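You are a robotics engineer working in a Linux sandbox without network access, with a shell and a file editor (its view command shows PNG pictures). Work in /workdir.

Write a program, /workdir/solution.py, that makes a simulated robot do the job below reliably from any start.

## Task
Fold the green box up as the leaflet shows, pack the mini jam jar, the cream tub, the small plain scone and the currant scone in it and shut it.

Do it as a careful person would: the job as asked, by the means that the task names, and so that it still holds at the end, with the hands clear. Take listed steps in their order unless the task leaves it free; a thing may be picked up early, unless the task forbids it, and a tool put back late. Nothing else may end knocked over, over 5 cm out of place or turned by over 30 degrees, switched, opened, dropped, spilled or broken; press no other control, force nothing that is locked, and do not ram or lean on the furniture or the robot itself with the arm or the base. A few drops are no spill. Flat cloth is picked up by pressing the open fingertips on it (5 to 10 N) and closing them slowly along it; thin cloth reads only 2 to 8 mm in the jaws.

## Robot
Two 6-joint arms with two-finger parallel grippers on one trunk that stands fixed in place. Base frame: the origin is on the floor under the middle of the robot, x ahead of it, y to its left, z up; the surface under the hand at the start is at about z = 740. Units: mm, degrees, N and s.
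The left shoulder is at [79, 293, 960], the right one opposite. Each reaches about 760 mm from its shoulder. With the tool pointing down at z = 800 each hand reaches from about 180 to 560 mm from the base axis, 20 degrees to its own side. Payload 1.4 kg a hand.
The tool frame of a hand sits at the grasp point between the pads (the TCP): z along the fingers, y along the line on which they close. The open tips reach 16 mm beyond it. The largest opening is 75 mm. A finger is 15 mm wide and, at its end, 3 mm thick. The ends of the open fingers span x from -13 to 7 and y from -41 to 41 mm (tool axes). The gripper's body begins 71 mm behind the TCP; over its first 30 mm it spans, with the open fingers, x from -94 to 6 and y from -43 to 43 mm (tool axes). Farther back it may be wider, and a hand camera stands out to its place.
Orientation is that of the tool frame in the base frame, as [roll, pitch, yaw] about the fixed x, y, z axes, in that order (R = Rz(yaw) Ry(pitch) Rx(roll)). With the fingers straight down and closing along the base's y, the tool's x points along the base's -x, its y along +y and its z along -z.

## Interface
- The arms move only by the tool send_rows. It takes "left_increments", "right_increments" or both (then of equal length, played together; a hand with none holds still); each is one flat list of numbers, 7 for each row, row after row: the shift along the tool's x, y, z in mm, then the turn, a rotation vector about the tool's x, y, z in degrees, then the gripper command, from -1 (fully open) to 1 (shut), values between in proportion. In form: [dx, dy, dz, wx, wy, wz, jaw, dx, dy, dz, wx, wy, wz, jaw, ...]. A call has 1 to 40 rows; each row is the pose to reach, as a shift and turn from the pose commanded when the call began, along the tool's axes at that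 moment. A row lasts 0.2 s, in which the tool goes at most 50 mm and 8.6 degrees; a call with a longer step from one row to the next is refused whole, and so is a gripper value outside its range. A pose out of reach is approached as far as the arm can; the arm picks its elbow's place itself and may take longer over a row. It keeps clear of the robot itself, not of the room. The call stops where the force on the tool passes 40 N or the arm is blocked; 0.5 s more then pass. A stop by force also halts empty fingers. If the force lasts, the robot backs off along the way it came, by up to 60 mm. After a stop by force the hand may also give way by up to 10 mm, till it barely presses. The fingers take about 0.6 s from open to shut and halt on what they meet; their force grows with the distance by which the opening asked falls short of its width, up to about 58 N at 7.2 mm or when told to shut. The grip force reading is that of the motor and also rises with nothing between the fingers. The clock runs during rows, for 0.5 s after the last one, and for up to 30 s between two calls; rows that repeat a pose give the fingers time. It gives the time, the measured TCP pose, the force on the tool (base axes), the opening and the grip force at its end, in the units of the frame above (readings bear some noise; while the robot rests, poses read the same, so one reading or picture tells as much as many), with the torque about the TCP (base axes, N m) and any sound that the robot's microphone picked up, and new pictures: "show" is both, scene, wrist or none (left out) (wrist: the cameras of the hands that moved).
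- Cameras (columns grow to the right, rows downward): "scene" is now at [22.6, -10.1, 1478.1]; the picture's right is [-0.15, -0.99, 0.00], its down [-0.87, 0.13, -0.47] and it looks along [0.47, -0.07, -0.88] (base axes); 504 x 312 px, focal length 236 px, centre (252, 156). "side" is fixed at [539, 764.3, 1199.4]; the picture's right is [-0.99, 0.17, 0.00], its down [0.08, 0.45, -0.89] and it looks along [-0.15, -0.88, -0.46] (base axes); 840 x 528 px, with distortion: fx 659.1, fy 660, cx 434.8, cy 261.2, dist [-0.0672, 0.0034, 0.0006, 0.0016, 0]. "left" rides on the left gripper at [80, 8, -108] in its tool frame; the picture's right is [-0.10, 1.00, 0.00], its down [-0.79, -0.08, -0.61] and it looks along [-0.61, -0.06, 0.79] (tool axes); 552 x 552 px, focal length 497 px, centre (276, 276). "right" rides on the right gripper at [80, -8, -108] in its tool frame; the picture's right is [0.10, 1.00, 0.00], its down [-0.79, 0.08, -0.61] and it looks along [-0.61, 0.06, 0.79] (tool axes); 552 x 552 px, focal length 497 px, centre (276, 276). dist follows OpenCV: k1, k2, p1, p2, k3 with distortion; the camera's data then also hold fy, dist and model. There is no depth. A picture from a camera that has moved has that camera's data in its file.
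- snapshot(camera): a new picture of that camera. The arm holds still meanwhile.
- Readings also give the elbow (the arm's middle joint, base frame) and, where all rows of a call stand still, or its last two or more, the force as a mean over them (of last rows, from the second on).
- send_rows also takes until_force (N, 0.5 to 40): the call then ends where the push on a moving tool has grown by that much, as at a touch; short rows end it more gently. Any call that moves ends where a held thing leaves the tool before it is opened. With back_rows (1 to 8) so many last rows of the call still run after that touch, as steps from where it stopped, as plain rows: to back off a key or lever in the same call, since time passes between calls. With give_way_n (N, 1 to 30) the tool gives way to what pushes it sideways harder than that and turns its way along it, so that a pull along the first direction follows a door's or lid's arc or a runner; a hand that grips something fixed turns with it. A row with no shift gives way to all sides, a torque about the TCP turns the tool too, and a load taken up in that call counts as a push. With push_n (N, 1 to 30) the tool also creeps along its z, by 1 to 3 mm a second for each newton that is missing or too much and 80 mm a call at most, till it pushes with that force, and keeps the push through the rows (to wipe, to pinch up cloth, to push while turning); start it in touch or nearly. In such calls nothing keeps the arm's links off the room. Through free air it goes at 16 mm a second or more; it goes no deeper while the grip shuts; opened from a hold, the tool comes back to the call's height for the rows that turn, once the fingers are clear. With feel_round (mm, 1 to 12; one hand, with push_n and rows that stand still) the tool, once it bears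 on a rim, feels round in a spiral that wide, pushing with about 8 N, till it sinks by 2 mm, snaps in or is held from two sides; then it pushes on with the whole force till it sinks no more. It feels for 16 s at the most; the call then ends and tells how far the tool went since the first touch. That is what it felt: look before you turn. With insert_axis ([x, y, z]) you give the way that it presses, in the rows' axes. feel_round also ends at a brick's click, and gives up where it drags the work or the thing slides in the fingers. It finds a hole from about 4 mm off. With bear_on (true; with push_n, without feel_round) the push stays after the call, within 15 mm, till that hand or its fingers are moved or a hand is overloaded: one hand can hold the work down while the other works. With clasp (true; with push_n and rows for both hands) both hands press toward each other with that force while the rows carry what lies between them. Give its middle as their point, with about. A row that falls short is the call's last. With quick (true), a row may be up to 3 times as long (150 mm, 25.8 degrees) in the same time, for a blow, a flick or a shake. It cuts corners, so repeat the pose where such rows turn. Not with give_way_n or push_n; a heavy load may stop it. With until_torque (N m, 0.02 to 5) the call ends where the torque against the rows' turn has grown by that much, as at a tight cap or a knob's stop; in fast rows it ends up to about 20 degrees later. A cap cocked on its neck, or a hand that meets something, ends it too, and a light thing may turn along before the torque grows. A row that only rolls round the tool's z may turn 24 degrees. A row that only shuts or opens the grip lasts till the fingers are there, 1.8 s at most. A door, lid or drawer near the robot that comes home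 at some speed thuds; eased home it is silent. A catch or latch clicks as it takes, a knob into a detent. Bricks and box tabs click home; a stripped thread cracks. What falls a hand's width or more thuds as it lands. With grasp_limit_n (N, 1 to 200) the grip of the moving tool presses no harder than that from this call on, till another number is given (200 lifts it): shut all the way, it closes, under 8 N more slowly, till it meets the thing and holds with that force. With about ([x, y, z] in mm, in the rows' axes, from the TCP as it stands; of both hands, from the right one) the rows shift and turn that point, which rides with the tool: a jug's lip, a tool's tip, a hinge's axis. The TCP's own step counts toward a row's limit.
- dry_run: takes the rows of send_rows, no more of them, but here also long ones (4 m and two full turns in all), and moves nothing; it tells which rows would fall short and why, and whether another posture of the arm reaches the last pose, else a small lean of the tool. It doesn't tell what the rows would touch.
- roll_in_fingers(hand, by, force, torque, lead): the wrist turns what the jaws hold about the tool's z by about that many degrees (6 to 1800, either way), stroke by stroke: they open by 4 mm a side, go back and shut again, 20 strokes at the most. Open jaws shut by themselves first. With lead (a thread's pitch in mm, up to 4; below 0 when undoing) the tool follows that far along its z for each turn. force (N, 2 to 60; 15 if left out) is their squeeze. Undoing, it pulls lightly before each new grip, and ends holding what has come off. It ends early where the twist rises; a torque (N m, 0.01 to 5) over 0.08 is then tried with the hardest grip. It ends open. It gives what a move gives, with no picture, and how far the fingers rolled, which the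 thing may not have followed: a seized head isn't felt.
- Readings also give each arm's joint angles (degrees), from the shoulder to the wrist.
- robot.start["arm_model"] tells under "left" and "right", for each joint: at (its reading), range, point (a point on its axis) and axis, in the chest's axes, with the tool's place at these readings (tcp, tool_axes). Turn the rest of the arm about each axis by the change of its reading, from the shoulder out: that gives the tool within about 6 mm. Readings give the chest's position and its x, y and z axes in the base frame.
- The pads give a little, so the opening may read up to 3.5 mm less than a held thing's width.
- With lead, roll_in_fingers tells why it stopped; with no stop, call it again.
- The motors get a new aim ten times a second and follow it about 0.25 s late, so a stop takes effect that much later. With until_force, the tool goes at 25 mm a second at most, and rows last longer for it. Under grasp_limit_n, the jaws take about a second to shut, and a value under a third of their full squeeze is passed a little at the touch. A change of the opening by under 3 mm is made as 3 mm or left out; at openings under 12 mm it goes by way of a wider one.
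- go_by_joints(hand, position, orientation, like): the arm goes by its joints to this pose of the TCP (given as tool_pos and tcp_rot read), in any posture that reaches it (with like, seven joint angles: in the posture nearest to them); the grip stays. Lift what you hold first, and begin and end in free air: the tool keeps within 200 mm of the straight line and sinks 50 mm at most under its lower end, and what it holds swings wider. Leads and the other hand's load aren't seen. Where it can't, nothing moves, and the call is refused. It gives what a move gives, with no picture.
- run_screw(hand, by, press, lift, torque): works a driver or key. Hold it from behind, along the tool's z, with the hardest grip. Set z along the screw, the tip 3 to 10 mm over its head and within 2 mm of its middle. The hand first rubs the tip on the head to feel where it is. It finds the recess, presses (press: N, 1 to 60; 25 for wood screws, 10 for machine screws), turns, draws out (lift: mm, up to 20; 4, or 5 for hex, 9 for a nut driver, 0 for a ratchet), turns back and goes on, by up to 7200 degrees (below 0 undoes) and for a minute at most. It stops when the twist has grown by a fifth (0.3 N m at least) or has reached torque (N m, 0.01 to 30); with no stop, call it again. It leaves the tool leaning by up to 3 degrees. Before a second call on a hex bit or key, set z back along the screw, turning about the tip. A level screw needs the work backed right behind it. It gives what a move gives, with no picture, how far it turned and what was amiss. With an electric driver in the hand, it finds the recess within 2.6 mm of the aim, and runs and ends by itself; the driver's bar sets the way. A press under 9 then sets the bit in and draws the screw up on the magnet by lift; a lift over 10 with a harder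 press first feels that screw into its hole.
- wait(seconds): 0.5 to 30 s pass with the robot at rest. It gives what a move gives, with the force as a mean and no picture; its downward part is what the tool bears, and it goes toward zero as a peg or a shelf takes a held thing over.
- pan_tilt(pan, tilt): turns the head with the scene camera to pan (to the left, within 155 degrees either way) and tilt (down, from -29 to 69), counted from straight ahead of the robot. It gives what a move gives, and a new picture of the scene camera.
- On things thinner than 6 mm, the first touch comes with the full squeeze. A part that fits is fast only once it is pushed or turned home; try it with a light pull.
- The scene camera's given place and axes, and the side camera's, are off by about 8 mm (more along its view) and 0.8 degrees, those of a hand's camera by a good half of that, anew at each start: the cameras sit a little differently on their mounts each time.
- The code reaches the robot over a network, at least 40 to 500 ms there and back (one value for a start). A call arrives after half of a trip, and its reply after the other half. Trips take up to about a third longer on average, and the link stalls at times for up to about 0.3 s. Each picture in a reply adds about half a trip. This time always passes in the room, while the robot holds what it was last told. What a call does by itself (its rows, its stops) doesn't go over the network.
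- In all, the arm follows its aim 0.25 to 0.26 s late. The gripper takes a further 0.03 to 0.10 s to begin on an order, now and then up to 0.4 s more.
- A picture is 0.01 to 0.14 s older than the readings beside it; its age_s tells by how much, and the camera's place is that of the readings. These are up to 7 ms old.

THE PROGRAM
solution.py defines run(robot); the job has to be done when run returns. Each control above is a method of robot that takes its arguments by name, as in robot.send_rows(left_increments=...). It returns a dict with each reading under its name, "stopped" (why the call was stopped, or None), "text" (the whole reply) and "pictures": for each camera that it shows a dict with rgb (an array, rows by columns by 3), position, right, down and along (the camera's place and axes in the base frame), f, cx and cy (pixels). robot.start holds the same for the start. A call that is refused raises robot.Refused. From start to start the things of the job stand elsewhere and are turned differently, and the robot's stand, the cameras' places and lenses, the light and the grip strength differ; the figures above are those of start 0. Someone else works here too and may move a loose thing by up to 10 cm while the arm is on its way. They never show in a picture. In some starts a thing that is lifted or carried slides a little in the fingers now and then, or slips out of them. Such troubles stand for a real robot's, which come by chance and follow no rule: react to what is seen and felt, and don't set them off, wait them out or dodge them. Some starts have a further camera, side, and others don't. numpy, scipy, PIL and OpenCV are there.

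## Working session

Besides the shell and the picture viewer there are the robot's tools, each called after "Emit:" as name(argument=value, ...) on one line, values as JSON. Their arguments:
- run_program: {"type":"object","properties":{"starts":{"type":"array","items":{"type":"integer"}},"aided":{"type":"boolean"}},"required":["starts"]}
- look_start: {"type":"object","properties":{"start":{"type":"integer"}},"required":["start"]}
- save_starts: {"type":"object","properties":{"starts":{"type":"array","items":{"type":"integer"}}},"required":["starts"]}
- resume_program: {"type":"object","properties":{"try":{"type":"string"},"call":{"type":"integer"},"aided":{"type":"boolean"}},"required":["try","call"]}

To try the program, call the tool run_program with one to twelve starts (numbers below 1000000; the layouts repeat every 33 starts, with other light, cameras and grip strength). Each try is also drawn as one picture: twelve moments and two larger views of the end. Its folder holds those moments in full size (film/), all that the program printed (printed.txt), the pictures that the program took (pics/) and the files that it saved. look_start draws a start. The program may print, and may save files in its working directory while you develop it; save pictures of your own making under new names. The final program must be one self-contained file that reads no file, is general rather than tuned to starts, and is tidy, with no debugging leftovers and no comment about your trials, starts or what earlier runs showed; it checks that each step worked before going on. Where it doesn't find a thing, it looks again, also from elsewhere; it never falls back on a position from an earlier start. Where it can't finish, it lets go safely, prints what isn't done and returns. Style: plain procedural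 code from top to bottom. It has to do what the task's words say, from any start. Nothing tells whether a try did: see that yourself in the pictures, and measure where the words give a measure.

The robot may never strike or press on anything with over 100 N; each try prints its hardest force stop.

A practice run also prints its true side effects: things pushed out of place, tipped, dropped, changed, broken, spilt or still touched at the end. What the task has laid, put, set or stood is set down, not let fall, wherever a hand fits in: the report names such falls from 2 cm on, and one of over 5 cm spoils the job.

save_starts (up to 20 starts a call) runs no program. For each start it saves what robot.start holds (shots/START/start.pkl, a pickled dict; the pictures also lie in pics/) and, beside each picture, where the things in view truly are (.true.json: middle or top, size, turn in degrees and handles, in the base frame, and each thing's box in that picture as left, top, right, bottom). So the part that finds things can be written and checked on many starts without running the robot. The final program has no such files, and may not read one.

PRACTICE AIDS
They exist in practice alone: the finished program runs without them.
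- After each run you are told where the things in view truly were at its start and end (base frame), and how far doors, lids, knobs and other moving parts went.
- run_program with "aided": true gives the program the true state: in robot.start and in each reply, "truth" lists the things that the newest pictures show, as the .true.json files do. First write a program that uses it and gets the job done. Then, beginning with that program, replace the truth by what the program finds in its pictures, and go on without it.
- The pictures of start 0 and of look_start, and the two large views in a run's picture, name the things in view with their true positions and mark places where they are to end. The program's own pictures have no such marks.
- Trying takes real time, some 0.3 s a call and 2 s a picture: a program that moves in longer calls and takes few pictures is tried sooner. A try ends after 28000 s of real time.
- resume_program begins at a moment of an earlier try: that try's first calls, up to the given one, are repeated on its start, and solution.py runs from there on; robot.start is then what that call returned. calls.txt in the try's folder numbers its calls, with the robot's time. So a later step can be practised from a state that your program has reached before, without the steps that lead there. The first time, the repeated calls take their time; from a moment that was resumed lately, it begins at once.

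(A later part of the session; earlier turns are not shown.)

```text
truly, at the start (base frame, mm): green box middle [407.0, 86.0, 741.0], turned -67.0 degrees; mini jam jar middle [585.0, -174.0, 761.0], turned -96.0 degrees; green box inside top [411.0, 87.0, 743.0], turned -67.0 degrees; cream tub middle [542.0, -253.0, 757.0], turned -158.0 degrees; small plain scone middle [693.0, 331.0, 758.0], turned 124.0 degrees; currant scone middle [427.0, 429.0, 758.0], turned 156.0 degrees; green box left front ear middle [272.0, 167.0, 741.0], turned to -0.0 degrees (shut 90.0, open 0.0); green box left outer wall middle [354.0, 211.0, 741.0], turned to 0.0 degrees (shut 90.0, open 0.0); green box left wall top middle [340.0, 245.0, 741.0], turned to 0.0 degrees (shut 90.0, open 0.0); green box left inner wall middle [326.0, 278.0, 741.0], turned to 0.0 degrees (shut 90.0, open 0.0); green box front wall middle [321.0, 49.0, 741.0], turned to 0.0 degrees (shut 90.0, open 0.0); green box left back ear middle [444.0, 239.0, 741.0], turned to 0.0 degrees (shut 90.0, open 0.0); green box back wall middle [495.0, 123.0, 741.0], turned to -0.0 degrees (shut 90.0, open 0.0); green box left lid wing middle [535.0, 266.0, 741.0], turned to 0.0 degrees (shut 90.0, open 0.0); green box right front ear middle [371.0, -68.0, 741.0], turned to -0.0 degrees (shut 90.0, open 0.0); green box right outer wall middle [461.0, -40.0, 741.0], turned to 0.0 degrees (shut 90.0, open 0.0)
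truly, at the end (base frame, mm): green box middle [394.0, 1.0, 741.0], turned -92.0 degrees; mini jam jar middle [367.0, -44.0, 764.0], turned -118.0 degrees; green box inside top [398.0, 1.0, 743.0], turned -92.0 degrees; cream tub middle [371.0, 16.0, 760.0], turned -165.0 degrees; small plain scone middle [418.0, 46.0, 761.0], turned 122.0 degrees; currant scone middle [415.0, -14.0, 761.0], turned 135.0 degrees; striped candy cane middle [399.0, 534.0, 786.0], turned -90.0 degrees; pointed fir biscuit middle [449.0, 572.0, 791.0], turned -90.0 degrees; gingerbread chimney middle [499.0, 537.0, 784.0], turned -90.0 degrees; gingerbread fence middle [399.0, 618.0, 770.0], turned -90.0 degrees; flat-topped fir biscuit middle [449.0, 668.0, 785.0], turned -90.0 degrees; green box left wall top middle [396.0, 101.0, 808.0], turned to 80.9 degrees (shut 90.0, open 0.0); red door biscuit middle [399.0, 701.0, 777.0], turned -90.0 degrees; gingerbread side wall middle [499.0, 651.0, 784.0], turned -90.0 degrees; green box right wall top middle [391.0, -99.0, 808.0], turned to 82.3 degrees (shut 90.0, open 0.0); gingerbread roof panel middle [549.0, 620.0, 798.0], turned -90.0 degrees
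truly, parts that move: green box left front ear turns from 90 (shut) to 0 (open) degrees: -0 at the start, -72.5 to 172 on the way, 89.5 at the end; green box left outer wall turns from 90 (shut) to 0 (open) degrees: 0 at the start, 0 to 90.4 on the way, 89.6 at the end; green box left wall top turns from 90 (shut) to 0 (open) degrees: 0 at the start, -0.2 to 98.8 on the way, 80.9 at the end; green box left inner wall turns from 90 (shut) to 0 (open) degrees: 0 at the start, -0.1 to 111.1 on the way, 98.3 at the end; green box front wall turns from 90 (shut) to 0 (open) degrees: 0 at the start, 0 to 159.6 on the way, 89.2 at the end; green box left back ear turns from 90 (shut) to 0 (open) degrees: 0 at the start, -0.2 to 169.8 on the way, 89.6 at the end; green box back wall turns from 90 (shut) to 0 (open) degrees: -0 at the start, -0 to 92.2 on the way, 91.1 at the end; green box left lid wing turns from 90 (shut) to 0 (open) degrees: 0 at the start, 0 to 172 on the way, 90.6 at the end

start 3022: the program ran to its end; ended at 952 s after 484 calls; force stops 0; side effects: none; picture: runs/136_start3022/film.png
truly, at the start (base frame, mm): green box middle [438.0, 12.0, 742.0], turned -52.0 degrees; mini jam jar middle [612.0, -181.0, 763.0], turned 169.0 degrees; green box inside top [441.0, 15.0, 743.0], turned -52.0 degrees; cream tub middle [644.0, -316.0, 757.0], turned -81.0 degrees; small plain scone middle [704.0, 350.0, 758.0], turned -103.0 degrees; currant scone middle [605.0, 318.0, 758.0], turned 13.0 degrees; striped candy cane middle [449.0, 484.0, 786.0], turned -90.0 degrees; gingerbread fence middle [449.0, 568.0, 770.0], turned -90.0 degrees; red door biscuit middle [449.0, 651.0, 777.0], turned -90.0 degrees; pointed fir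 biscuit middle [499.0, 522.0, 791.0], turned -90.0 degrees; flat-topped fir biscuit middle [499.0, 618.0, 785.0], turned -90.0 degrees; gingerbread chimney middle [549.0, 487.0, 784.0], turned -90.0 degrees; gingerbread side wall middle [549.0, 601.0, 784.0], turned -90.0 degrees; slotted biscuit stand middle [549.0, 570.0, 751.0], turned -90.0 degrees; gingerbread roof panel middle [599.0, 570.0, 798.0], turned -90.0 degrees; doorway gable middle [649.0, 570.0, 815.0], turned -90.0 degrees
truly, at the end (base frame, mm): green box middle [396.0, 7.0, 741.0], turned -87.0 degrees; mini jam jar middle [418.0, -12.0, 764.0], turned 161.0 degrees; green box inside top [400.0, 7.0, 743.0], turned -87.0 degrees; cream tub middle [370.0, 20.0, 760.0], turned -77.0 degrees; small plain scone middle [415.0, 51.0, 761.0], turned -122.0 degrees; currant scone middle [373.0, -41.0, 761.0], turned 13.0 degrees; striped candy cane middle [449.0, 484.0, 786.0], turned -90.0 degrees; gingerbread fence middle [449.0, 568.0, 770.0], turned -90.0 degrees; pointed fir biscuit middle [499.0, 522.0, 791.0], turned -90.0 degrees; gingerbread chimney middle [549.0, 487.0, 784.0], turned -90.0 degrees; red door biscuit middle [449.0, 651.0, 777.0], turned -90.0 degrees; flat-topped fir biscuit middle [499.0, 618.0, 785.0], turned -90.0 degrees; green box left wall top middle [392.0, 107.0, 808.0], turned to 81.8 degrees (shut 90.0, open 0.0); gingerbread side wall middle [549.0, 601.0, 784.0], turned -90.0 degrees; green box left front ear middle [358.0, 105.0, 774.0], turned to 89.5 degrees (shut 90.0, open 0.0); green box right wall top middle [401.0, -93.0, 808.0], turned to 82.7 degrees (shut 90.0, open 0.0)
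truly, parts that move: green box left inner wall turns from 90 (shut) to 0 (open) degrees: -0 at the start, -0.5 to 111.3 on the way, 97.5 at the end; green box left wall top turns from 90 (shut) to 0 (open) degrees: -0 at the start, -0.6 to 99.6 on the way, 81.8 at the end; green box left back ear turns from 90 (shut) to 0 (open) degrees: 0 at the start, -0.1 to 170.5 on the way, 89.6 at the end; green box left outer wall turns from 90 (shut) to 0 (open) degrees: -0 at the start, -0 to 90.4 on the way, 89.6 at the end; green box front wall turns from 90 (shut) to 0 (open) degrees: -0 at the start, -0 to 159.9 on the way, 89.2 at the end; green box back wall turns from 90 (shut) to 0 (open) degrees: 0 at the start, 0 to 91.1 on the way, 91.1 at the end; green box left front ear turns from 90 (shut) to 0 (open) degrees: -0 at the start, -73.4 to 172 on the way, 89.5 at the end; green box right outer wall turns from 90 (shut) to 0 (open) degrees: 0 at the start, 0 to 90.4 on the way, 89.6 at the end

start 3023: the program ran to its end; ended at 924 s after 473 calls; force stops 0; side effects: none; picture: runs/136_start3023/film.png
truly, at the start (base frame, mm): green box middle [299.0, 128.0, 741.0], turned -89.0 degrees; mini jam jar middle [521.0, -304.0, 761.0], turned 155.0 degrees; green box inside top [303.0, 128.0, 743.0], turned -89.0 degrees; cream tub middle [485.0, -123.0, 757.0], turned -170.0 degrees; small plain scone middle [552.0, 321.0, 758.0], turned -25.0 degrees; currant scone middle [481.0, 414.0, 758.0], turned 76.0 degrees; striped candy cane middle [299.0, 484.0, 786.0], turned -90.0 degrees; gingerbread fence middle [299.0, 568.0, 770.0], turned -90.0 degrees; pointed fir biscuit middle [349.0, 522.0, 791.0], turned -90.0 degrees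; red door biscuit middle [299.0, 651.0, 777.0], turned -90.0 degrees; flat-topped fir biscuit middle [349.0, 618.0, 785.0], turned -90.0 degrees; gingerbread chimney middle [399.0, 487.0, 784.0], turned -90.0 degrees; gingerbread side wall middle [399.0, 601.0, 784.0], turned -90.0 degrees; slotted biscuit stand middle [399.0, 570.0, 751.0], turned -90.0 degrees; gingerbread roof panel middle [449.0, 570.0, 798.0], turned -90.0 degrees; green box left inner wall middle [294.0, 336.0, 741.0], turned to 0.0 degrees (shut 90.0, open 0.0)
truly, at the end (base frame, mm): green box middle [387.0, 1.0, 741.0], turned -90.0 degrees; mini jam jar middle [363.0, -46.0, 764.0], turned 152.0 degrees; green box inside top [391.0, 1.0, 743.0], turned -90.0 degrees; cream tub middle [411.0, 48.0, 760.0], turned 170.0 degrees; small plain scone middle [359.0, 19.0, 761.0], turned -30.0 degrees; currant scone middle [409.0, -15.0, 761.0], turned 14.0 degrees; striped candy cane middle [299.0, 484.0, 786.0], turned -90.0 degrees; gingerbread chimney middle [399.0, 487.0, 784.0], turned -90.0 degrees; pointed fir biscuit middle [349.0, 522.0, 791.0], turned -90.0 degrees; gingerbread fence middle [299.0, 568.0, 770.0], turned -90.0 degrees; gingerbread roof panel middle [449.0, 570.0, 798.0], turned -90.0 degrees; flat-topped fir biscuit middle [349.0, 618.0, 785.0], turned -90.0 degrees; gingerbread side wall middle [399.0, 601.0, 784.0], turned -90.0 degrees; slotted biscuit stand middle [399.0, 570.0, 751.0], turned -90.0 degrees; red door biscuit middle [299.0, 651.0, 777.0], turned -90.0 degrees; doorway gable middle [499.0, 570.0, 815.0], turned -90.0 degrees
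truly, parts that move: green box left inner wall turns from 90 (shut) to 0 (open) degrees: 0 at the start, 0 to 109.1 on the way, 97.4 at the end; green box left wall top turns from 90 (shut) to 0 (open) degrees: 0 at the start, 0 to 98.2 on the way, 81.9 at the end; green box left outer wall turns from 90 (shut) to 0 (open) degrees: 0 at the start, -0.1 to 90.4 on the way, 89.6 at the end; green box front wall turns from 90 (shut) to 0 (open) degrees: 0 at the start, 0 to 158.7 on the way, 89.2 at the end; green box back wall turns from 90 (shut) to 0 (open) degrees: -0 at the start, -0 to 91.1 on the way, 91.1 at the end; green box left front ear turns from 90 (shut) to 0 (open) degrees: -0 at the start, -68.7 to 172 on the way, 89.5 at the end; green box right outer wall turns from 90 (shut) to 0 (open) degrees: 0 at the start, 0 to 90.4 on the way, 89.6 at the end; green box right front ear turns from 90 (shut) to 0 (open) degrees: -0 at the start, -68.7 to 172 on the way, 89.5 at the end
```

```bash
cd /workdir; ls runs/136_start3018/pics | head -60; cat runs/136_start3018/calls.txt | cut -c1-120 | tail -30; cat src/e_find.py
```

```text
000_left.json
000_left.png
000_right.json
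000_right.png
000_scene.json
000_scene.png
000_side.json
000_side.png
003_scene.json
003_scene.png
004_scene.json
004_scene.png
008_left.json
008_left.png
010_left.json
010_left.png
013_left.json
013_left.png
016_left.json
016_left.png
019_left.json
019_left.png
021_scene.json
021_scene.png
025_right.json
025_right.png
027_right.json
027_right.png
030_right.json
030_right.png
033_right.json
033_right.png
036_right.json
036_right.png
038_scene.json
038_scene.png
039_scene.json
039_scene.png
041_right.json
041_right.png
043_right.json
043_right.png
047_left.json
047_left.png
051_right.json
051_right.png
15 28.4 s snapshot
16 32.5 s send_rows
17 32.6 s snapshot
18 36.8 s send_rows
19 38.7 s wait
20 38.9 s snapshot
21 42.5 s send_rows
22 42.7 s snapshot
23 46.1 s send_rows
24 46.3 s snapshot
25 51.3 s send_rows
26 51.5 s snapshot
27 56.7 s send_rows
28 56.9 s snapshot
29 60.5 s send_rows
30 60.7 s snapshot
31 61.8 s snapshot
32 64.8 s send_rows
33 65.2 s snapshot
34 66.6 s send_rows
35 66.8 s snapshot
36 69.7 s send_rows
37 72.4 s send_rows
38 72.6 s snapshot
39 75.5 s send_rows
40 77.8 s send_rows
41 77.9 s snapshot
42 79.7 s send_rows
43 81.4 s send_rows
44 83.7 s send_rows
# ---------------------------------------------------------------- seeing the table

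# For each kind of thing: its radius and the band of heights in which it has its colour.
KINDS = {"jar": (21.5, 30, 42), "tub": (26, 30, 35), "scone": (24.5, 20, 34)}
THINGS = {"jar": "jar", "tub": "tub", "first scone": "scone", "second scone": "scone"}
CELL = 4.0
TABLE = np.stack(np.meshgrid(np.arange(-700, 700, CELL), np.arange(100, 900, CELL)), -1)


def disc(radius, cell, smear=np.zeros(2)):
    """A round kernel, drawn out by the smear to either side."""
    count = int((radius + np.linalg.norm(smear)) / cell) + 1
    offsets = np.stack(np.meshgrid(*[np.arange(-count, count + 1) * cell] * 2), -1)
    nearest = np.clip(offsets @ smear / (smear @ smear + 1e-9), -1, 1)[..., None] * smear
    return np.clip((radius - np.linalg.norm(offsets - nearest, axis=2)) / cell + 0.5, 0, 1).astype(np.float32)


def summed(image, kernel):
    return cv2.filter2D(np.float32(image), -1, kernel, borderType=cv2.BORDER_CONSTANT)


def plan_view(shot, places, z):
    """A picture laid out at a height: its red and its yellow beyond the wood's, and what shows.
    The cameras bleach what is bright; that is undone, so that hues hold in sunlight."""
    pixels = project(shot, np.dstack([places, np.full(places.shape[:2], z)]))
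    cell = places[0, 1, 0] - places[0, 0, 0]
    colours = np.array([cv2.GaussianBlur(sample(shot.smooth[..., k], pixels, 100), (0, 0), 2 / cell)
                        for k in range(3)])
    red, green, blue = np.log(colours) - np.log(1 - 0.75 * (colours / 259) ** 2.2) / 2.2
    red, yellow = red - green, green - blue
    seen = (sample(shot.hidden, pixels, 1) == 0) & (np.linalg.norm(places - shot.eye[:2], axis=2) < 7 * shot.eye[2])
    wood = seen & (red > 0.1) & (red < 0.48) & (yellow > 0.3)
    tint = (np.median(red[wood]), np.median(yellow[wood])) if wood.sum() > 0.2 * seen.sum() else (0.3, 0.54)
    view = SimpleNamespace(red=red - tint[0], yellow=yellow - tint[1], seen=seen)
    view.wood = seen & (abs(view.red + 0.04) < 0.13) & (abs(view.yellow) < 0.16)
    view.card = seen & (sample(shot.green, pixels) > 0.13) & (view.yellow > -0.55)
    view.busy = np.hypot(*np.gradient(np.log(colours[1]), cell)) > 0.03
    view.glare = (colours[0] > 243) & (colours[2] > 170)
    return view


def thing_scores(shot, kind, places):
    """How well a thing of this kind fits at each place, and how cluttered it is there."""
    radius, low, top = KINDS[kind]
    cell, z, near = places[0, 1, 0] - places[0, 0, 0], (low + top) / 2, shot.camera != "scene"
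    view = plan_view(shot, places, z)
    green = summed(view.card, disc(7, cell)) > 0.5
    if kind == "tub":
        match = np.clip((-view.red - view.yellow - 0.92 + 0.18 * (near & ~green)) / 0.15, 0, 1) * ~view.card
    elif kind == "jar":
        match = np.clip((view.red - view.yellow - 0.22) / 0.15, 0, 1) * (view.red > -0.08)
    else:
        plain = view.wood & (view.red > -0.07)
        around = summed(view.red * plain, disc(80, cell)) / (summed(plain | view.card, disc(80, cell)) + 1)
        match = np.clip((view.red - around - 0.01) / 0.07, 0, 1) * (view.yellow > -0.14) * (view.red < 0.4)
        match, radius = np.maximum(match, view.glare), radius - 3
    clutter = np.where(view.seen, (view.busy | ~view.wood) & ~green, 0.35 * near)
    smear = near * (places.mean((0, 1)) - shot.eye[:2]) * (top - z) / (shot.eye[2] - z)

    def share(image, inner, outer, least):
        kernel, hole = disc(outer, cell, smear), disc(inner, cell, smear) * (inner > 0)
        kernel -= np.pad(hole, (len(kernel) - len(hole)) // 2)
        return summed(image, kernel) / np.maximum(summed(view.seen, kernel), least * kernel.sum())

    match = match * view.seen
    return (share(match, 0, radius, 0.7) - share(match, radius + 3, radius + 16, 0.5),
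            share(clutter, radius + 22, radius + 50, 1 if near else 0.5))


def spot_things(shot, kind, places, least, likely=(), shyness=0.8):
    """The places of things of a kind, best first. Less will do at a likely place, and in clutter it takes more."""
    (fit, clutter), found = thing_scores(shot, kind, places), []
    scores = fit - shyness * clutter
    for place in likely:
        scores += 0.2 * (np.linalg.norm(places - place, axis=2) < 18)
    while len(found) < 4 and scores.max() > least:
        away = np.linalg.norm(places - places[np.unravel_index(scores.argmax(), scores.shape)], axis=2)
        weights = np.maximum(fit - 0.85 * fit[away < 15].max(), 0) * (away < 15)
        found.append(np.tensordot(weights, places) / weights.sum())
        scores[away < 42] = 0
    return found


def find_blank(shot):
    """The place and turn at which the flat blank covers the picture's green best, and how well."""
    view = plan_view(shot, TABLE, CARD)
    green = np.where(view.card, 1.0, -1.0 * view.seen)
    steps = np.arange(-81, 82) * CELL
    patch, best = np.stack(np.meshgrid(steps, steps), -1), (0, None)
    for yaw in range(-180, 180, 3):
        shape = np.float32(panel_at(turned(patch, -yaw)) >= 0)
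        scores = summed(green, shape) / shape.sum()
        if scores.max() > best[0]:
            best = (scores.max(), (*TABLE[np.unravel_index(scores.argmax(), scores.shape)], yaw))
    return best


def on_blank(places, box, margin):
    """Which cells of the table's map lie within a margin of the flat blank."""
    inside = panel_at(turned(places - box[:2], -box[2])) >= 0
    return ndimage.distance_transform_edt(~inside) * CELL < margin


def map_room(shot):
    """Map how far each place is from the table's edges and from whatever else stands on it."""
    view = plan_view(shot, TABLE, 0)
    ours = on_blank(TABLE, S.x[BOX], 16)
    for place in S.things.values():
        shadow = shot.eye[:2] + (place - shot.eye[:2]) * shot.eye[2] / (shot.eye[2] - 20)
        ours |= np.linalg.norm(TABLE - shadow, axis=2) < 52
    taken = ndimage.binary_opening(~view.wood & ~ours, np.ones((2, 2)))
    taken |= view.busy & ~ours & (summed(taken & view.seen, disc(44, CELL)) > 12)
    taken = ndimage.binary_closing(np.pad(taken, 9, "edge"), disc(28, CELL) > 0.5)[9:-9, 9:-9]
    S.floor_room = ndimage.distance_transform_edt(~taken) * CELL
    front = int(np.percentile(np.argmax(~taken[:, 100:250], axis=0), 70))
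    S.table_front = TABLE[front, 0, 1]
    S.table_end = TABLE[0, -1, 0] - CELL * np.median(np.argmax(~taken[front + 8:front + 70, ::-1], axis=1))
    taken[:front + 8] = False
    hidden = ndimage.binary_dilation(~view.seen, iterations=8)
    taken = taken[tuple(ndimage.distance_transform_edt(hidden, return_indices=True)[1])]
    S.air_room = (ndimage.distance_transform_edt(~taken) - ndimage.distance_transform_edt(taken)) * CELL


def room(distances, places):
    cells = (np.asarray(places)[..., :2] - TABLE[0, 0]) / CELL
    return ndimage.map_coordinates(distances, [cells[..., 1:], cells[..., :1]], order=1, mode="nearest")[..., 0]
```

View /workdir/runs/136_start3018/film.png

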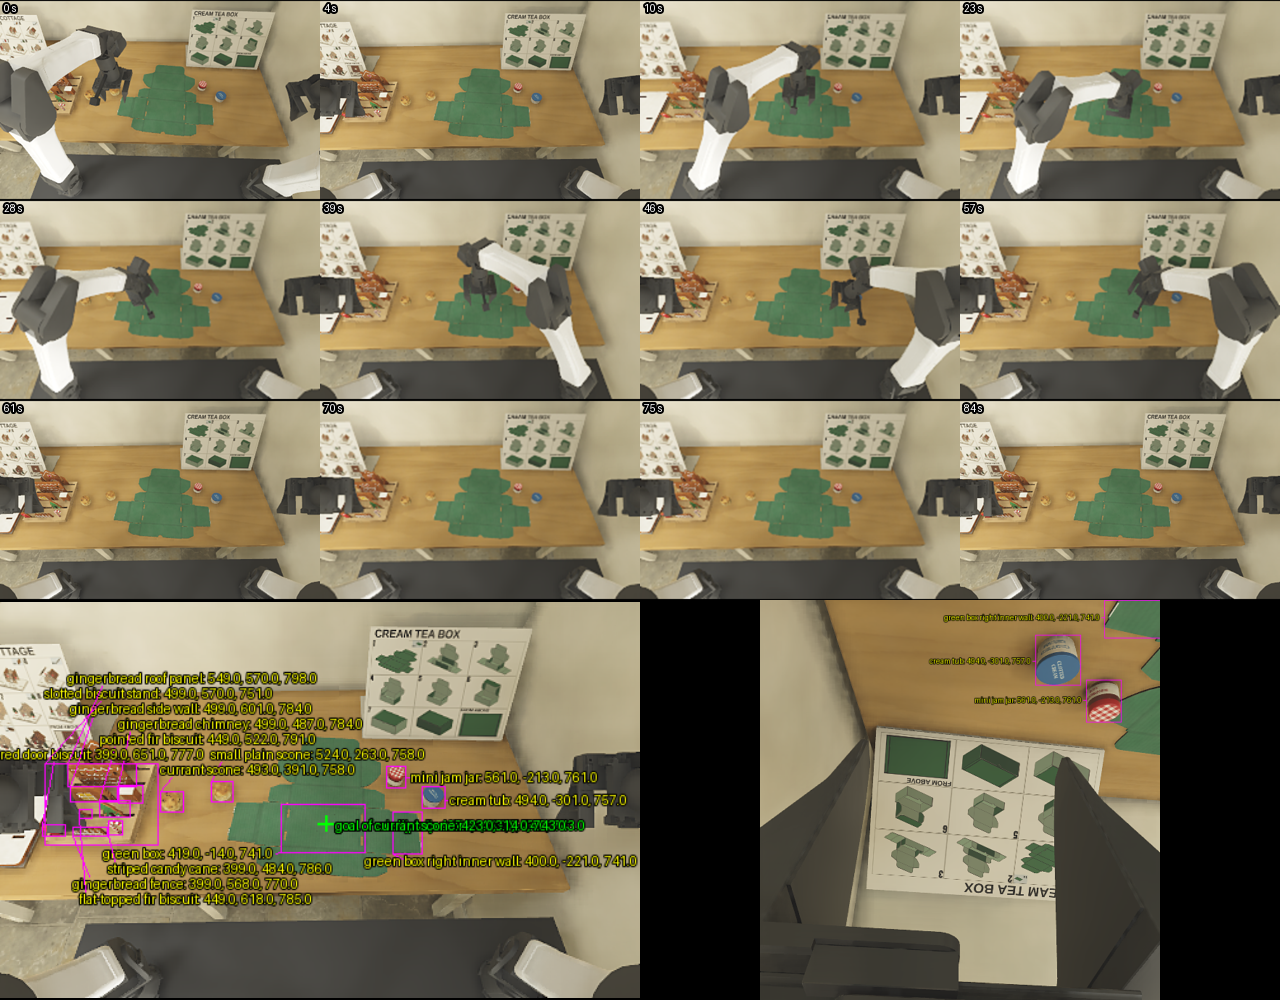

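```bash
cd /workdir && sed -n 1,260p src/f_carry.py
```

```text
# ---------------------------------------------------------------- going about and looking

HEAD_TILT, HEAD_PANS = 58, (0, 18, -18)


def eased(hand, p):
    """The pose, leant toward the hand's shoulder as far as its reach asks."""
    way = S.arm[hand].links[0][:2] - p[:2]
    for extra in range(0, 60, 5):
        leant = p.copy()
        leant[4:6] += extra * way / np.linalg.norm(way)
        if reaches(hand, leant, margin=6):
            return leant
    return p


def line(start, end, step):
    return np.linspace(start, end, int(np.linalg.norm(end[:3] - start[:3]) / step) + 2)


def route(hand, p, height):
    """Poses that lead up to a height, across, and down to a pose."""
    start, end = (changed(q, z=max(q[2], height)) for q in (here(hand), p))
    return [eased(hand, q) for q in line(start, end, 80)] + [p]


def travel(hand, p, height=175):
    """Go to a pose by way of a height, and once more, higher up, if something is in the way."""
    for extra in (0, 60):
        went = move(hand, *route(hand, p, height + extra), step=40, spin=7, again=False)
        if went or np.linalg.norm(tip(hand) - p[:3]) < 20:
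            return
    raise Failed(f"the {hand} hand's way is barred")


def rest_pose(hand):
    return pose(SIDE[hand] * 415, 280, 280, 0, (0, -30), 75)


def rest(*hands):
    """Take hands out of the head camera's view of the table."""
    hands = [hand for hand in hands or HANDS if np.linalg.norm((here(hand) - rest_pose(hand))[:3]) > 30]
    if hands:
        move_both({hand: route(hand, rest_pose(hand), 175) for hand in hands}, step=40, spin=7, again=False)
    for hand in hands:
        if S.arm[hand].unsure:
            travel(hand, rest_pose(hand))
            jump(hand, rest_pose(hand))


def end_room(spheres):
    """How far an arm keeps short of the table's end, beyond which there may be a wall."""
    return S.table_end - (spheres[:, 0] + spheres[:, 3]).max()


def viewpoint(hand, target, height, yaw, lean=(0, 0), sight=(-78, 0, 124)):
    """A pose, with the fingertips at a height, from which a hand's camera sees a point."""
    way, best = S.arm[hand].links[0][:2] - target[:2], None
    for extra in range(0, 55, 5):
        p = pose(*target, yaw, lean + extra * way / np.linalg.norm(way), 75)
        axes = tool_pose(p)[1]
        ray = axes @ sight
        eye = target + ray * (height - target[2] + (axes @ (78, 0, -124))[2]) / ray[2]
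        p[:3] = eye + axes @ (-78, 0, 124)
        joints, margin = joints_for(hand, p)
        if ray[2] < -30 and margin > 7 and end_room(body_spheres(hand, joints, 75)) > 15:
            best = p
            if joints[2] > 50:
                break
    return best


def head_shot(pan):
    """A picture by the head camera, which is turned aside for it if a pan is given."""
    if pan:
        call("pan_tilt", pan=pan, tilt=HEAD_TILT)
    shot = take("scene")
    if pan:
        call("pan_tilt", pan=0, tilt=HEAD_TILT)
    return shot


def look_from(hand, point, height, yaw, lean):
    """Correct the estimate by a hand's look at a point of the blank. The yaw is for the right hand.
    Returns whether the picture fitted."""
    s = SIDE[hand]
    p = viewpoint(hand, on_box(pose(*point))[:3], height, s * yaw, np.multiply(lean, (s, 1)))
    if p is None:
        return False
    travel(hand, p, max(130, height))
    shot = take(hand)
    if not S.arm[hand].mounted:
        fit_fingertips(shot)
    return fit_box(shot)


def locate_blank():
    """Find the flat blank with the head camera."""
    rest()
    for pan in HEAD_PANS:
        shot = head_shot(pan)
        score, box = find_blank(shot)
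        if score > 0.5:
            expect(BOX, box, [8, 8, 2], afresh=True)
            fit_box(shot)
            S.x[BOX.stop - 1] = wrap(S.x[BOX][2])
            compare()  #DEV
            return shot
    raise Failed("the flat box is not to be seen")


def calibrate():
    """Learn the arms' errors from pictures of the flat blank in several postures."""
    views = ((0, 20, 150, 0, (0, 0)), (60, -25, 110, 70, (0, 0)), (110, 15, 100, 0, (20, -10)),
             (0, -35, 90, 100, (0, -15)), (80, 105, 100, -30, (10, -25)))
    for hand, s in SIDE.items():
        for _ in range(3):
            locate_blank()
            seen = [look_from(hand, (*turned((s * x, y), -S.x[BOX][2]) + (0, 45), 0), height, yaw, lean)
                    for x, y, height, yaw, lean in views]
            compare()  #DEV
            if sum(seen) > 1:
                break
        else:
            raise Failed(f"the {hand} hand's camera does not find the box")


# ---------------------------------------------------------------- picking and placing

TIPS_UP, LIFTED, STRAY = 12, 40, 130
# For each kind of thing, the opening that the jaws go for and the force that they may use. They pass
# a small force by some newtons, and a scone dents at 7, so its grip is kept light by the opening.
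GRIPS = {"jar": (0, 20), "tub": (0, 10), "scone": (41.5, 3)}


def square(middle, half, cell):
    steps = np.arange(-half, half + cell, cell)
    return middle + np.stack(np.meshgrid(steps, steps), -1)


def spot_all(shot, places, names):
    """Note where the named things stand. One that was seen before is looked for only so far from there as
    it may have been moved. Returns the names of those that did not show plainly."""
    missing = list(names)
    for kind in {THINGS[name] for name in names}:
        alike = [name for name in THINGS if THINGS[name] == kind]
        for p in spot_things(shot, kind, places, 0.44, [S.things[name] for name in alike if name in S.things]):
            away = {name: np.linalg.norm(S.things[name] - p) if name in S.things else STRAY for name in alike}
            near = [name for name in alike if name in missing and away[name] <= STRAY]
            if near and all(away[name] > 35 for name in alike if name not in missing):
                name = min(near, key=away.get)
                S.things[name] = p
                missing.remove(name)
    log("spotted", {n: S.things[n].round() for n in names if n not in missing}, missing)  #DEV
    return missing


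def search(spots, missing):
    """Look down on one spot after another with a hand's camera, from high above everything, till the
    missing things have shown. Returns the names of those that have not."""
    for spot in spots:
        hand = "left" if spot[0] < 0 else "right"
        out = spot - S.arm[hand].links[0][:2]
        p = viewpoint(hand, np.r_[spot, 30], 265, np.degrees(np.arctan2(-out[0], out[1])), sight=(-45, 0, 124))
        if missing and p is not None and crowding(hand, p, None) < 1:
            rest(OTHER[hand])
            travel(hand, p, 280)
            missing = spot_all(take(hand), square(spot, 240, 3), missing)
    return missing


def find_things(names):
    """Find things with the head camera. The hands' cameras look for those that do not show: where they
    last were, where the head sees something like them, and then all over the table."""
    rest()
    shot = take("scene")
    missing = spot_all(shot, TABLE, names)
    missing = search([S.things[name] for name in missing if name in S.things], missing)
    if missing:
        S.things = {name: place for name, place in S.things.items() if name not in missing}
        hints = [p for name in missing for p in spot_things(shot, THINGS[name], TABLE, 0.15)
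                 if all(np.linalg.norm(p - q) > 35 for q in S.things.values())]
        missing = search(hints + [np.array([x, y]) for x in (-520, -320, -110, 110, 320, 480)
                                  for y in (280, 440, 600)], missing)
    if missing:
        raise Failed(f"the {missing[0]} is not to be seen")
    rest()


def spot_closely(hand, name):
    """Where a thing stands by a hand's camera, if that is near where it is thought to be."""
    found = spot_things(take(hand), THINGS[name], square(S.things[name], 135, 1.5), 0.3, shyness=0.3)
    others = [S.things[other] for other in S.things if other != name]
    found = [p for p in found if abs(p - S.things[name]).max() < 60
             and all(np.linalg.norm(p - q) > 25 for q in others)]
    log("close", name, [p - S.things[name] for p in found], found)  #DEV
    return found[0] if found else None


def still_there(hand, name):
    """Whether a hand's camera sees a thing just where it was."""
    places = square(S.things[name], 105, 1.5)
    fit, away = thing_scores(take(hand), THINGS[name], places)[0], np.linalg.norm(places - S.things[name], axis=2)
    log("there", name, round(fit[away < 5].max(), 2), round(fit[away < 30].max(), 2))  #DEV
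    return fit[away < 5].max() > 0.66 * max(fit[away < 30].max(), 0.45)


def grasp_pose(place, yaw, lean, gap=75, z=TIPS_UP):
    """Jaws round an upright thing, the hand leaning toward its camera, which stays off the table."""
    ahead = turned((0, np.interp(lean, (0, 21, 47, 51), (-4.6, 0, 5.8, 1))), yaw)
    return pose(*place + ahead, z + 2.2 * max(lean - 47, 0), yaw, turned((0, -lean), yaw), gap)


def crowding(hand, p, name):
    """By how many mm a hand in a pose comes too near to anything but the named thing."""
    joints, margin = joints_for(hand, p)
    if margin < 5 or not reaches(hand, changed(p, (0, 0, 50))):
        return np.inf
    spheres = body_spheres(hand, joints, p[6])
    centres = spheres[:-7, :3]
    if platform_room(spheres) < 12 or end_room(spheres) < -10:
        return np.inf
    gaps = [np.hypot(np.maximum(room(S.air_room, centres), 0), np.maximum(centres[:, 2] - 145, 0)) - 12]
    gaps += [np.hypot(np.maximum(np.linalg.norm(centres[:, :2] - place, axis=1) - 26, 0),
                      np.maximum(centres[:, 2] - 42, 0)) - 6
             for other, place in S.things.items() if other != name]
    if crease("back") > 45:
        local = np.c_[turned(spheres[:, :2] - S.x[BOX][:2], -S.x[BOX][2]), spheres[:, 2]]
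        for middle, half in (((0, 0, 0), (110, 65, 70)), ((0, 65, 0), (150, 8, 250))):
            gaps.append(np.linalg.norm(np.maximum(abs(local - middle) - half, 0), axis=1) - 8)
    return sum(max((spheres[:len(gap), 3] - gap).max(), 0) for gap in gaps) + 2 * max(15 - end_room(spheres), 0)


def best_grasp(name, place, hands, leans, tried=()):
    """Cost, hand, yaw and lean of the best way to hold a thing at a place. Yaws tried in vain cost more."""
    options = []
    for hand in hands:
        out = place - S.arm[hand].links[0][:2]
        for twist in (0, 20, -20, 45, -45, 70, -70, 90, -90):
            yaw = np.degrees(np.arctan2(-out[0], out[1])) + twist
            cost = abs(twist) / 20 + np.linalg.norm(out) / 200 + 2 * sum(abs(yaw - other) < 30 for other in tried)
            options += [(cost + crowding(hand, grasp_pose(place, yaw, lean), name) + abs(lean - 22) / 15
                         + 4 * max(lean - 47, 0), hand, yaw, lean) for lean in leans]
    return min(options)


def set_jaws(hand, gap, **options):
    move(hand, *[changed(here(hand), gap=gap)] * 6, **options)


def holds(hand):
    """Whether a thing is in the jaws. If they feel next to nothing, they are read again at rest, and then
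    shut a little farther to find out."""
    for attempt in range(4):
        gap, force = S.reply[hand + "_finger_gap"], S.reply[hand + "_grasp_force"]
        if force >= 1 or gap < 33 or attempt == 3:
            break
        log("feel", gap, force)  #DEV
        if attempt == 0:
            call("wait", seconds=0.5)
```

```bash
cd /workdir && rm -f view/a.png; python3 - <<'E'
import cv2,numpy as np
d='runs/136_start3018/pics/'
a=cv2.imread(d+'038_scene.png'); a=cv2.resize(a,None,fx=3,fy=3,interpolation=cv2.INTER_CUBIC)
b=[cv2.resize(cv2.imread(d+f),(378,378)) for f in ('041_right.png','043_right.png','047_left.png','051_right.png')]
cv2.imwrite('view/a.png',np.vstack([a,np.hstack(b)]))
E
ls dev; grep -n "def add_colours" -A28 src/d_see.py
```

```text
__pycache__
bench.py
body.py
core.py
data.py
devtools.py
fake.py
half.txt
kin.py
layouts.pkl
leaf.pkl
lib0.py
lib1.py
lights.py
looks.pkl
maps.pkl
maps.py
mk_layouts.py
mk_leaf.py
mk_looks.py
mk_maps.py
overlay.py
r_study.py
showmap.py
sim.py
study_base.pkl
study_wb.pkl
study_wb2.pkl
t_find.py
t_green.py
t_mc.py
t_seat.py
t_second.py
t_second2.py
t_side.py
t_sites.py
t_sites2.py
t_study.py
t_tight.py
t_tips.py
t_view.py
vis0.py
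world.py
87:def add_colours(shot):
88-    """How green a picture is, less the camera's colour cast, which shows on the table's wood."""
89-    shot.smooth = cv2.GaussianBlur(shot.rgb.astype(np.float32), (0, 0), 0.7) + 4
90-    red, green, blue = shot.smooth.transpose(2, 0, 1)
91-    pixels = project(shot, np.array([(x, y, 0) for x in range(-400, 400, 8) for y in range(200, 560, 8)]))
92-    wood = sample(np.log(red / green), pixels)[sample(shot.hidden, pixels, 1) == 0]
93-    wood = wood[(wood > 0.1) & (wood < 0.5)]
94-    if len(wood) > 40:
95-        red = red * np.exp(np.clip(0.23 - np.median(wood), -0.18, 0.02))
96-    shot.green = np.log(green / np.maximum(red, 0.9 * blue))
97-    shot.contrast = (green - red) / cv2.GaussianBlur(green, (0, 0), 8)
98-
99-
100-def take(camera, picture=None):
101-    """A new picture with its camera, its greenness and what hides parts of it."""
102-    picture = picture or steady_picture(camera)
103-    shot = SimpleNamespace(camera=camera, rgb=np.asarray(picture["rgb"]), f=picture["f"],
104-                           centre=np.array([picture["cx"], picture["cy"]]), given=given_camera(picture),
105-                           joints=None if camera == "scene" else link_angles(camera))
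106-    aim_camera(shot)
107-    shot.hidden = robot_mask(shot)
108-    add_colours(shot)
109-    return shot
110-
111-
112-def cast(eye, directions, frames):
113-    """How many lengths of each direction it is from the eye to each panel's nearer face."""
114-    rotations, shifts = frames
115-    starts = np.einsum("ki,kij->kj", eye - shifts, rotations)[:, None]
```

View /workdir/view/a.png

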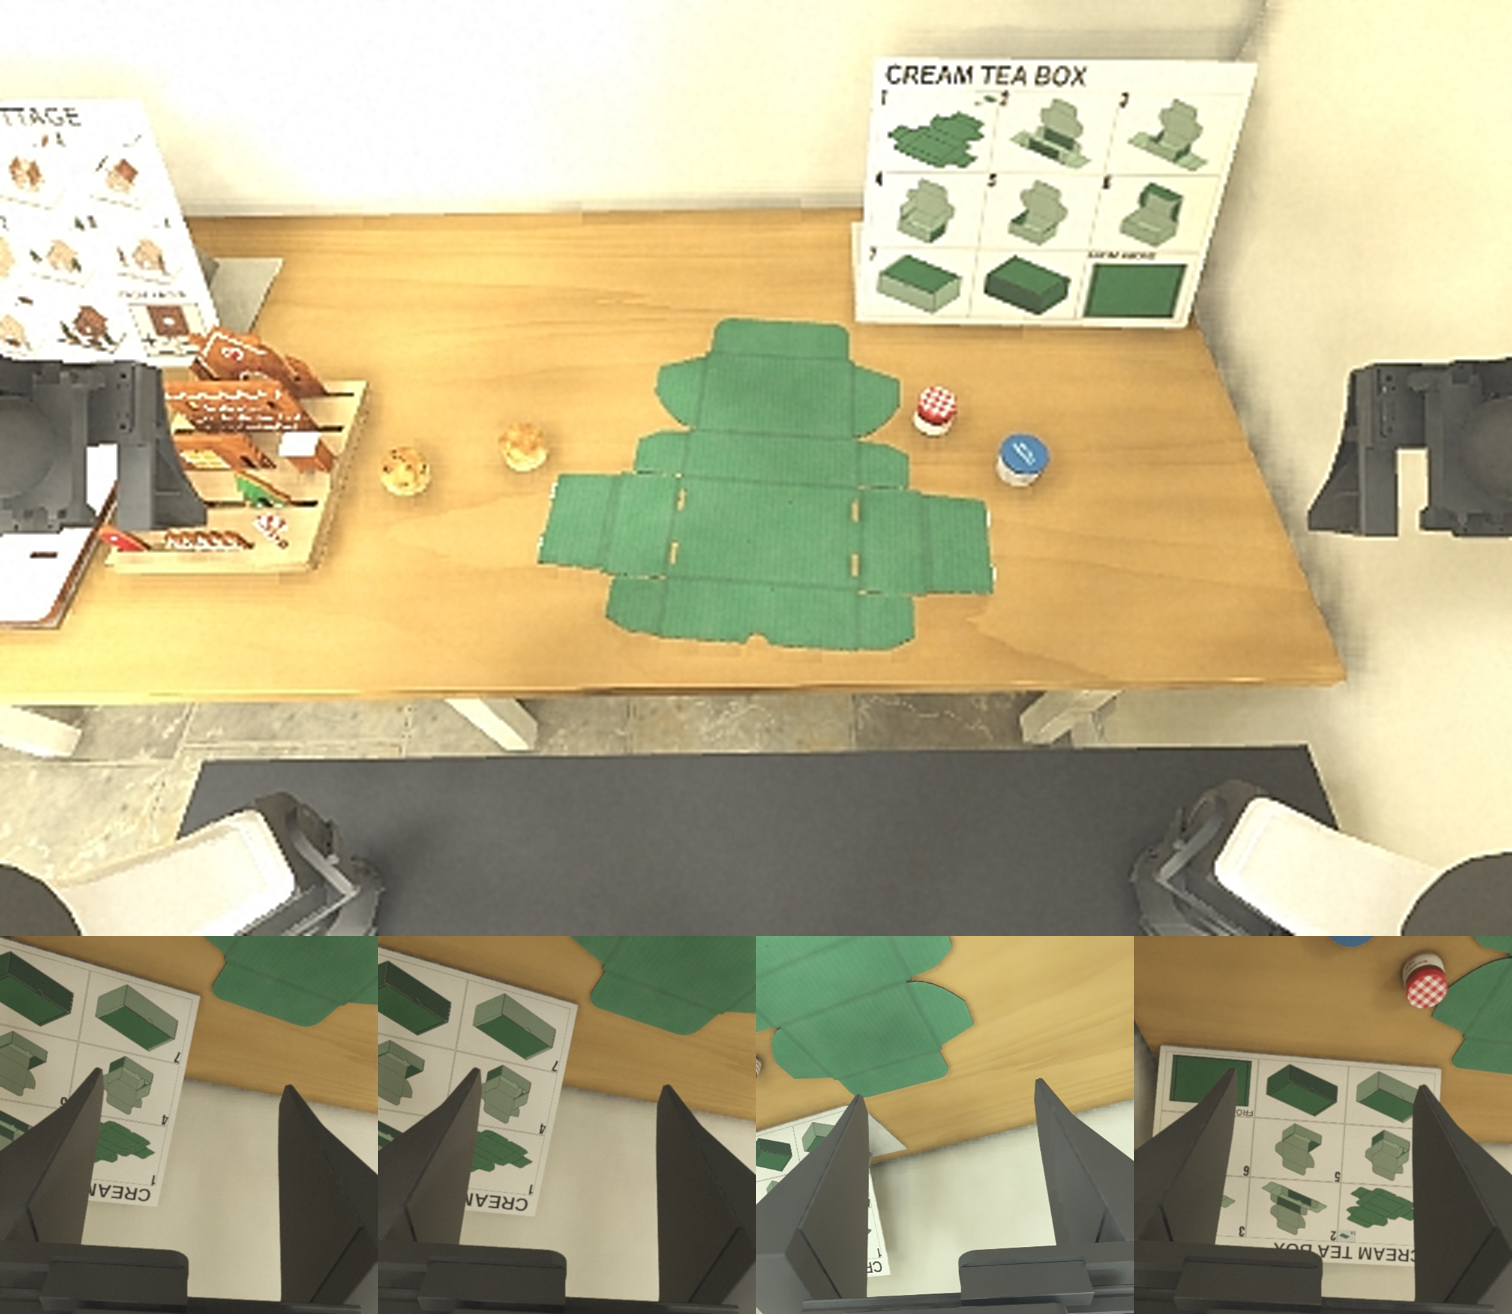

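```bash
cd /workdir && cat dev/t_find.py dev/data.py; sed -n 1,40p dev/lights.py; ls shots | wc -l; cat dev/t_view.py | head -40
```

```text
from data import *
import time
SHOW[0]=False; ims=[]; R={k:[] for k in KINDS}; W={k:[] for k in KINDS}
for k in STARTS:
    st,T=load(k); sh=take('scene',st['pictures']['scene']); t0=time.time()
    sc,b=find_blank(sh); tb=T['green box']; e=np.r_[b[:2]-tb['xy'],wrap(b[2]-tb['yaw']-90)]
    if sc<.5 or abs(e[:2]).max()>30 or abs(e[2])>4: print(k,'blank',round(sc,2),e)
    S.x[BOX]=b; S.things={}
    for kind in KINDS:
        s=thing_scores(sh,kind,TABLE); tr=[t['xy'] for n,t in T.items() if kind in n]
        for p in tr:
            d=np.linalg.norm(TABLE-p,axis=2); px=project(sh,np.array([[*(p+o),30] for o in ((0,0),(25,0),(-25,0),(0,25),(0,-25))]))
            if sample(sh.hidden,px,1).max()==0: R[kind].append((round(s[d<30].max(),2),k))
            s[d<45]=0; S.things[len(S.things)]=p
        i=np.unravel_index(s.argmax(),s.shape); W[kind].append((round(s.max(),2),k,*TABLE[i]))
    map_room(sh)
    if k<33:
        px=project(sh,np.dstack([TABLE,0*TABLE[...,0]])).astype(np.float32); im=cv2.remap(sh.rgb[...,::-1].copy(),px[...,0],px[...,1],1)
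        im[S.floor_room==0]//=2; im[S.air_room==0,2]=200; im=im[::-1].copy(); cv2.putText(im,str(k),(5,15),0,.5,(0,255,255)); ims.append(cv2.resize(im,None,fx=.8,fy=.8))
for kind in KINDS: print(kind,len(R[kind]),'\n true',[(float(a),b) for a,b in sorted(R[kind])[:6]],'\n false',[tuple(map(float,w)) for w in sorted(W[kind])[-5:]])
print(time.time()-t0); grid(ims,6)
import json,glob,pickle,os,types,sys
sys.path.insert(0,'/workdir/dev')
from core import *
STARTS=sorted(map(int,os.listdir('/workdir/shots')))
def load(k,cam=None):
    st=pickle.load(open(f'/workdir/shots/{k}/start.pkl','rb')); set_up(types.SimpleNamespace(start=st)); T={}
    for f in glob.glob(f'/workdir/shots/{k}/pics/*{cam or ""}.true.json'):
        d=json.load(open(f)); d=d if isinstance(d,list) else d['things']
        for t in d: t['xy']=np.array([-t['centre'][1],t['centre'][0]]) if 'centre' in t else None; T[t['name']]=t
    return st,T
def grid(ims,cols,out='/workdir/view/a.png'):
    ims=list(ims)
    while len(ims)%cols: ims.append(0*ims[0])
    cv2.imwrite(out,np.vstack([np.hstack(ims[i:i+cols]) for i in range(0,len(ims),cols)]))
import cv2,glob,os,sys,numpy as np
fs={}
for d in glob.glob('/workdir/shots/*'):
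    f=glob.glob(d+'/pics/*scene.png')
    if f: fs[int(os.path.basename(d))]=f[0]
for d in glob.glob('/workdir/runs/*_start*'):
    k=int(d.split('start')[-1]); f=d+'/pics/000_scene.png'
    if os.path.exists(f) and k not in fs and k>=330: fs[k]=f
ks=sorted(fs); print(len(ks))
lo,hi=int(sys.argv[1]),int(sys.argv[2])
ims=[]
for k in ks[lo:hi]:
    im=cv2.resize(cv2.imread(fs[k]),(189,117),interpolation=cv2.INTER_AREA); cv2.putText(im,str(k),(3,12),0,.4,(0,255,255)); ims.append(im)
cols=10
while len(ims)%cols: ims.append(0*ims[0])
cv2.imwrite('/workdir/view/a.png',np.vstack([np.hstack(ims[i:i+cols]) for i in range(0,len(ims),cols)]))
95
import sys; sys.path.insert(0,'/workdir/dev')
import pickle,types
from core import *
import core as C
L=pickle.load(open('/workdir/dev/layouts.pkl','rb'))
restore(types.SimpleNamespace(start=pickle.load(open('/workdir/shots/29/start.pkl','rb'))),'/workdir/runs/124_start2207/packed1.pkl')
print(L[29]['stand'], 'wall', L[29]['stand'][0]+1160, 'end', S.table_end)
t=np.array([451,336.])
for yaw in (-74,-49,-24,-4,16,41):
    v=viewpoint('right',np.r_[t,30],150,yaw,sight=(-45,0,124))
    sp=hand_spheres('right',v); print(yaw,v[:6],(sp[:,0]+sp[:,3]).max(),crowding('right',v,None),[ (crowding('right',grasp_pose(t,yaw,l),'tub'), round((lambda s:(s[:,0]+s[:,3]).max())(hand_spheres('right',grasp_pose(t,yaw,l))))) for l in (24,44)])
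v=viewpoint('right',np.r_[t,30],150,-74,sight=(-45,0,124))
for q in route('right',v,175):
    sp=hand_spheres('right',q); print(q[:6],(sp[:,0]+sp[:,3]).max())
```

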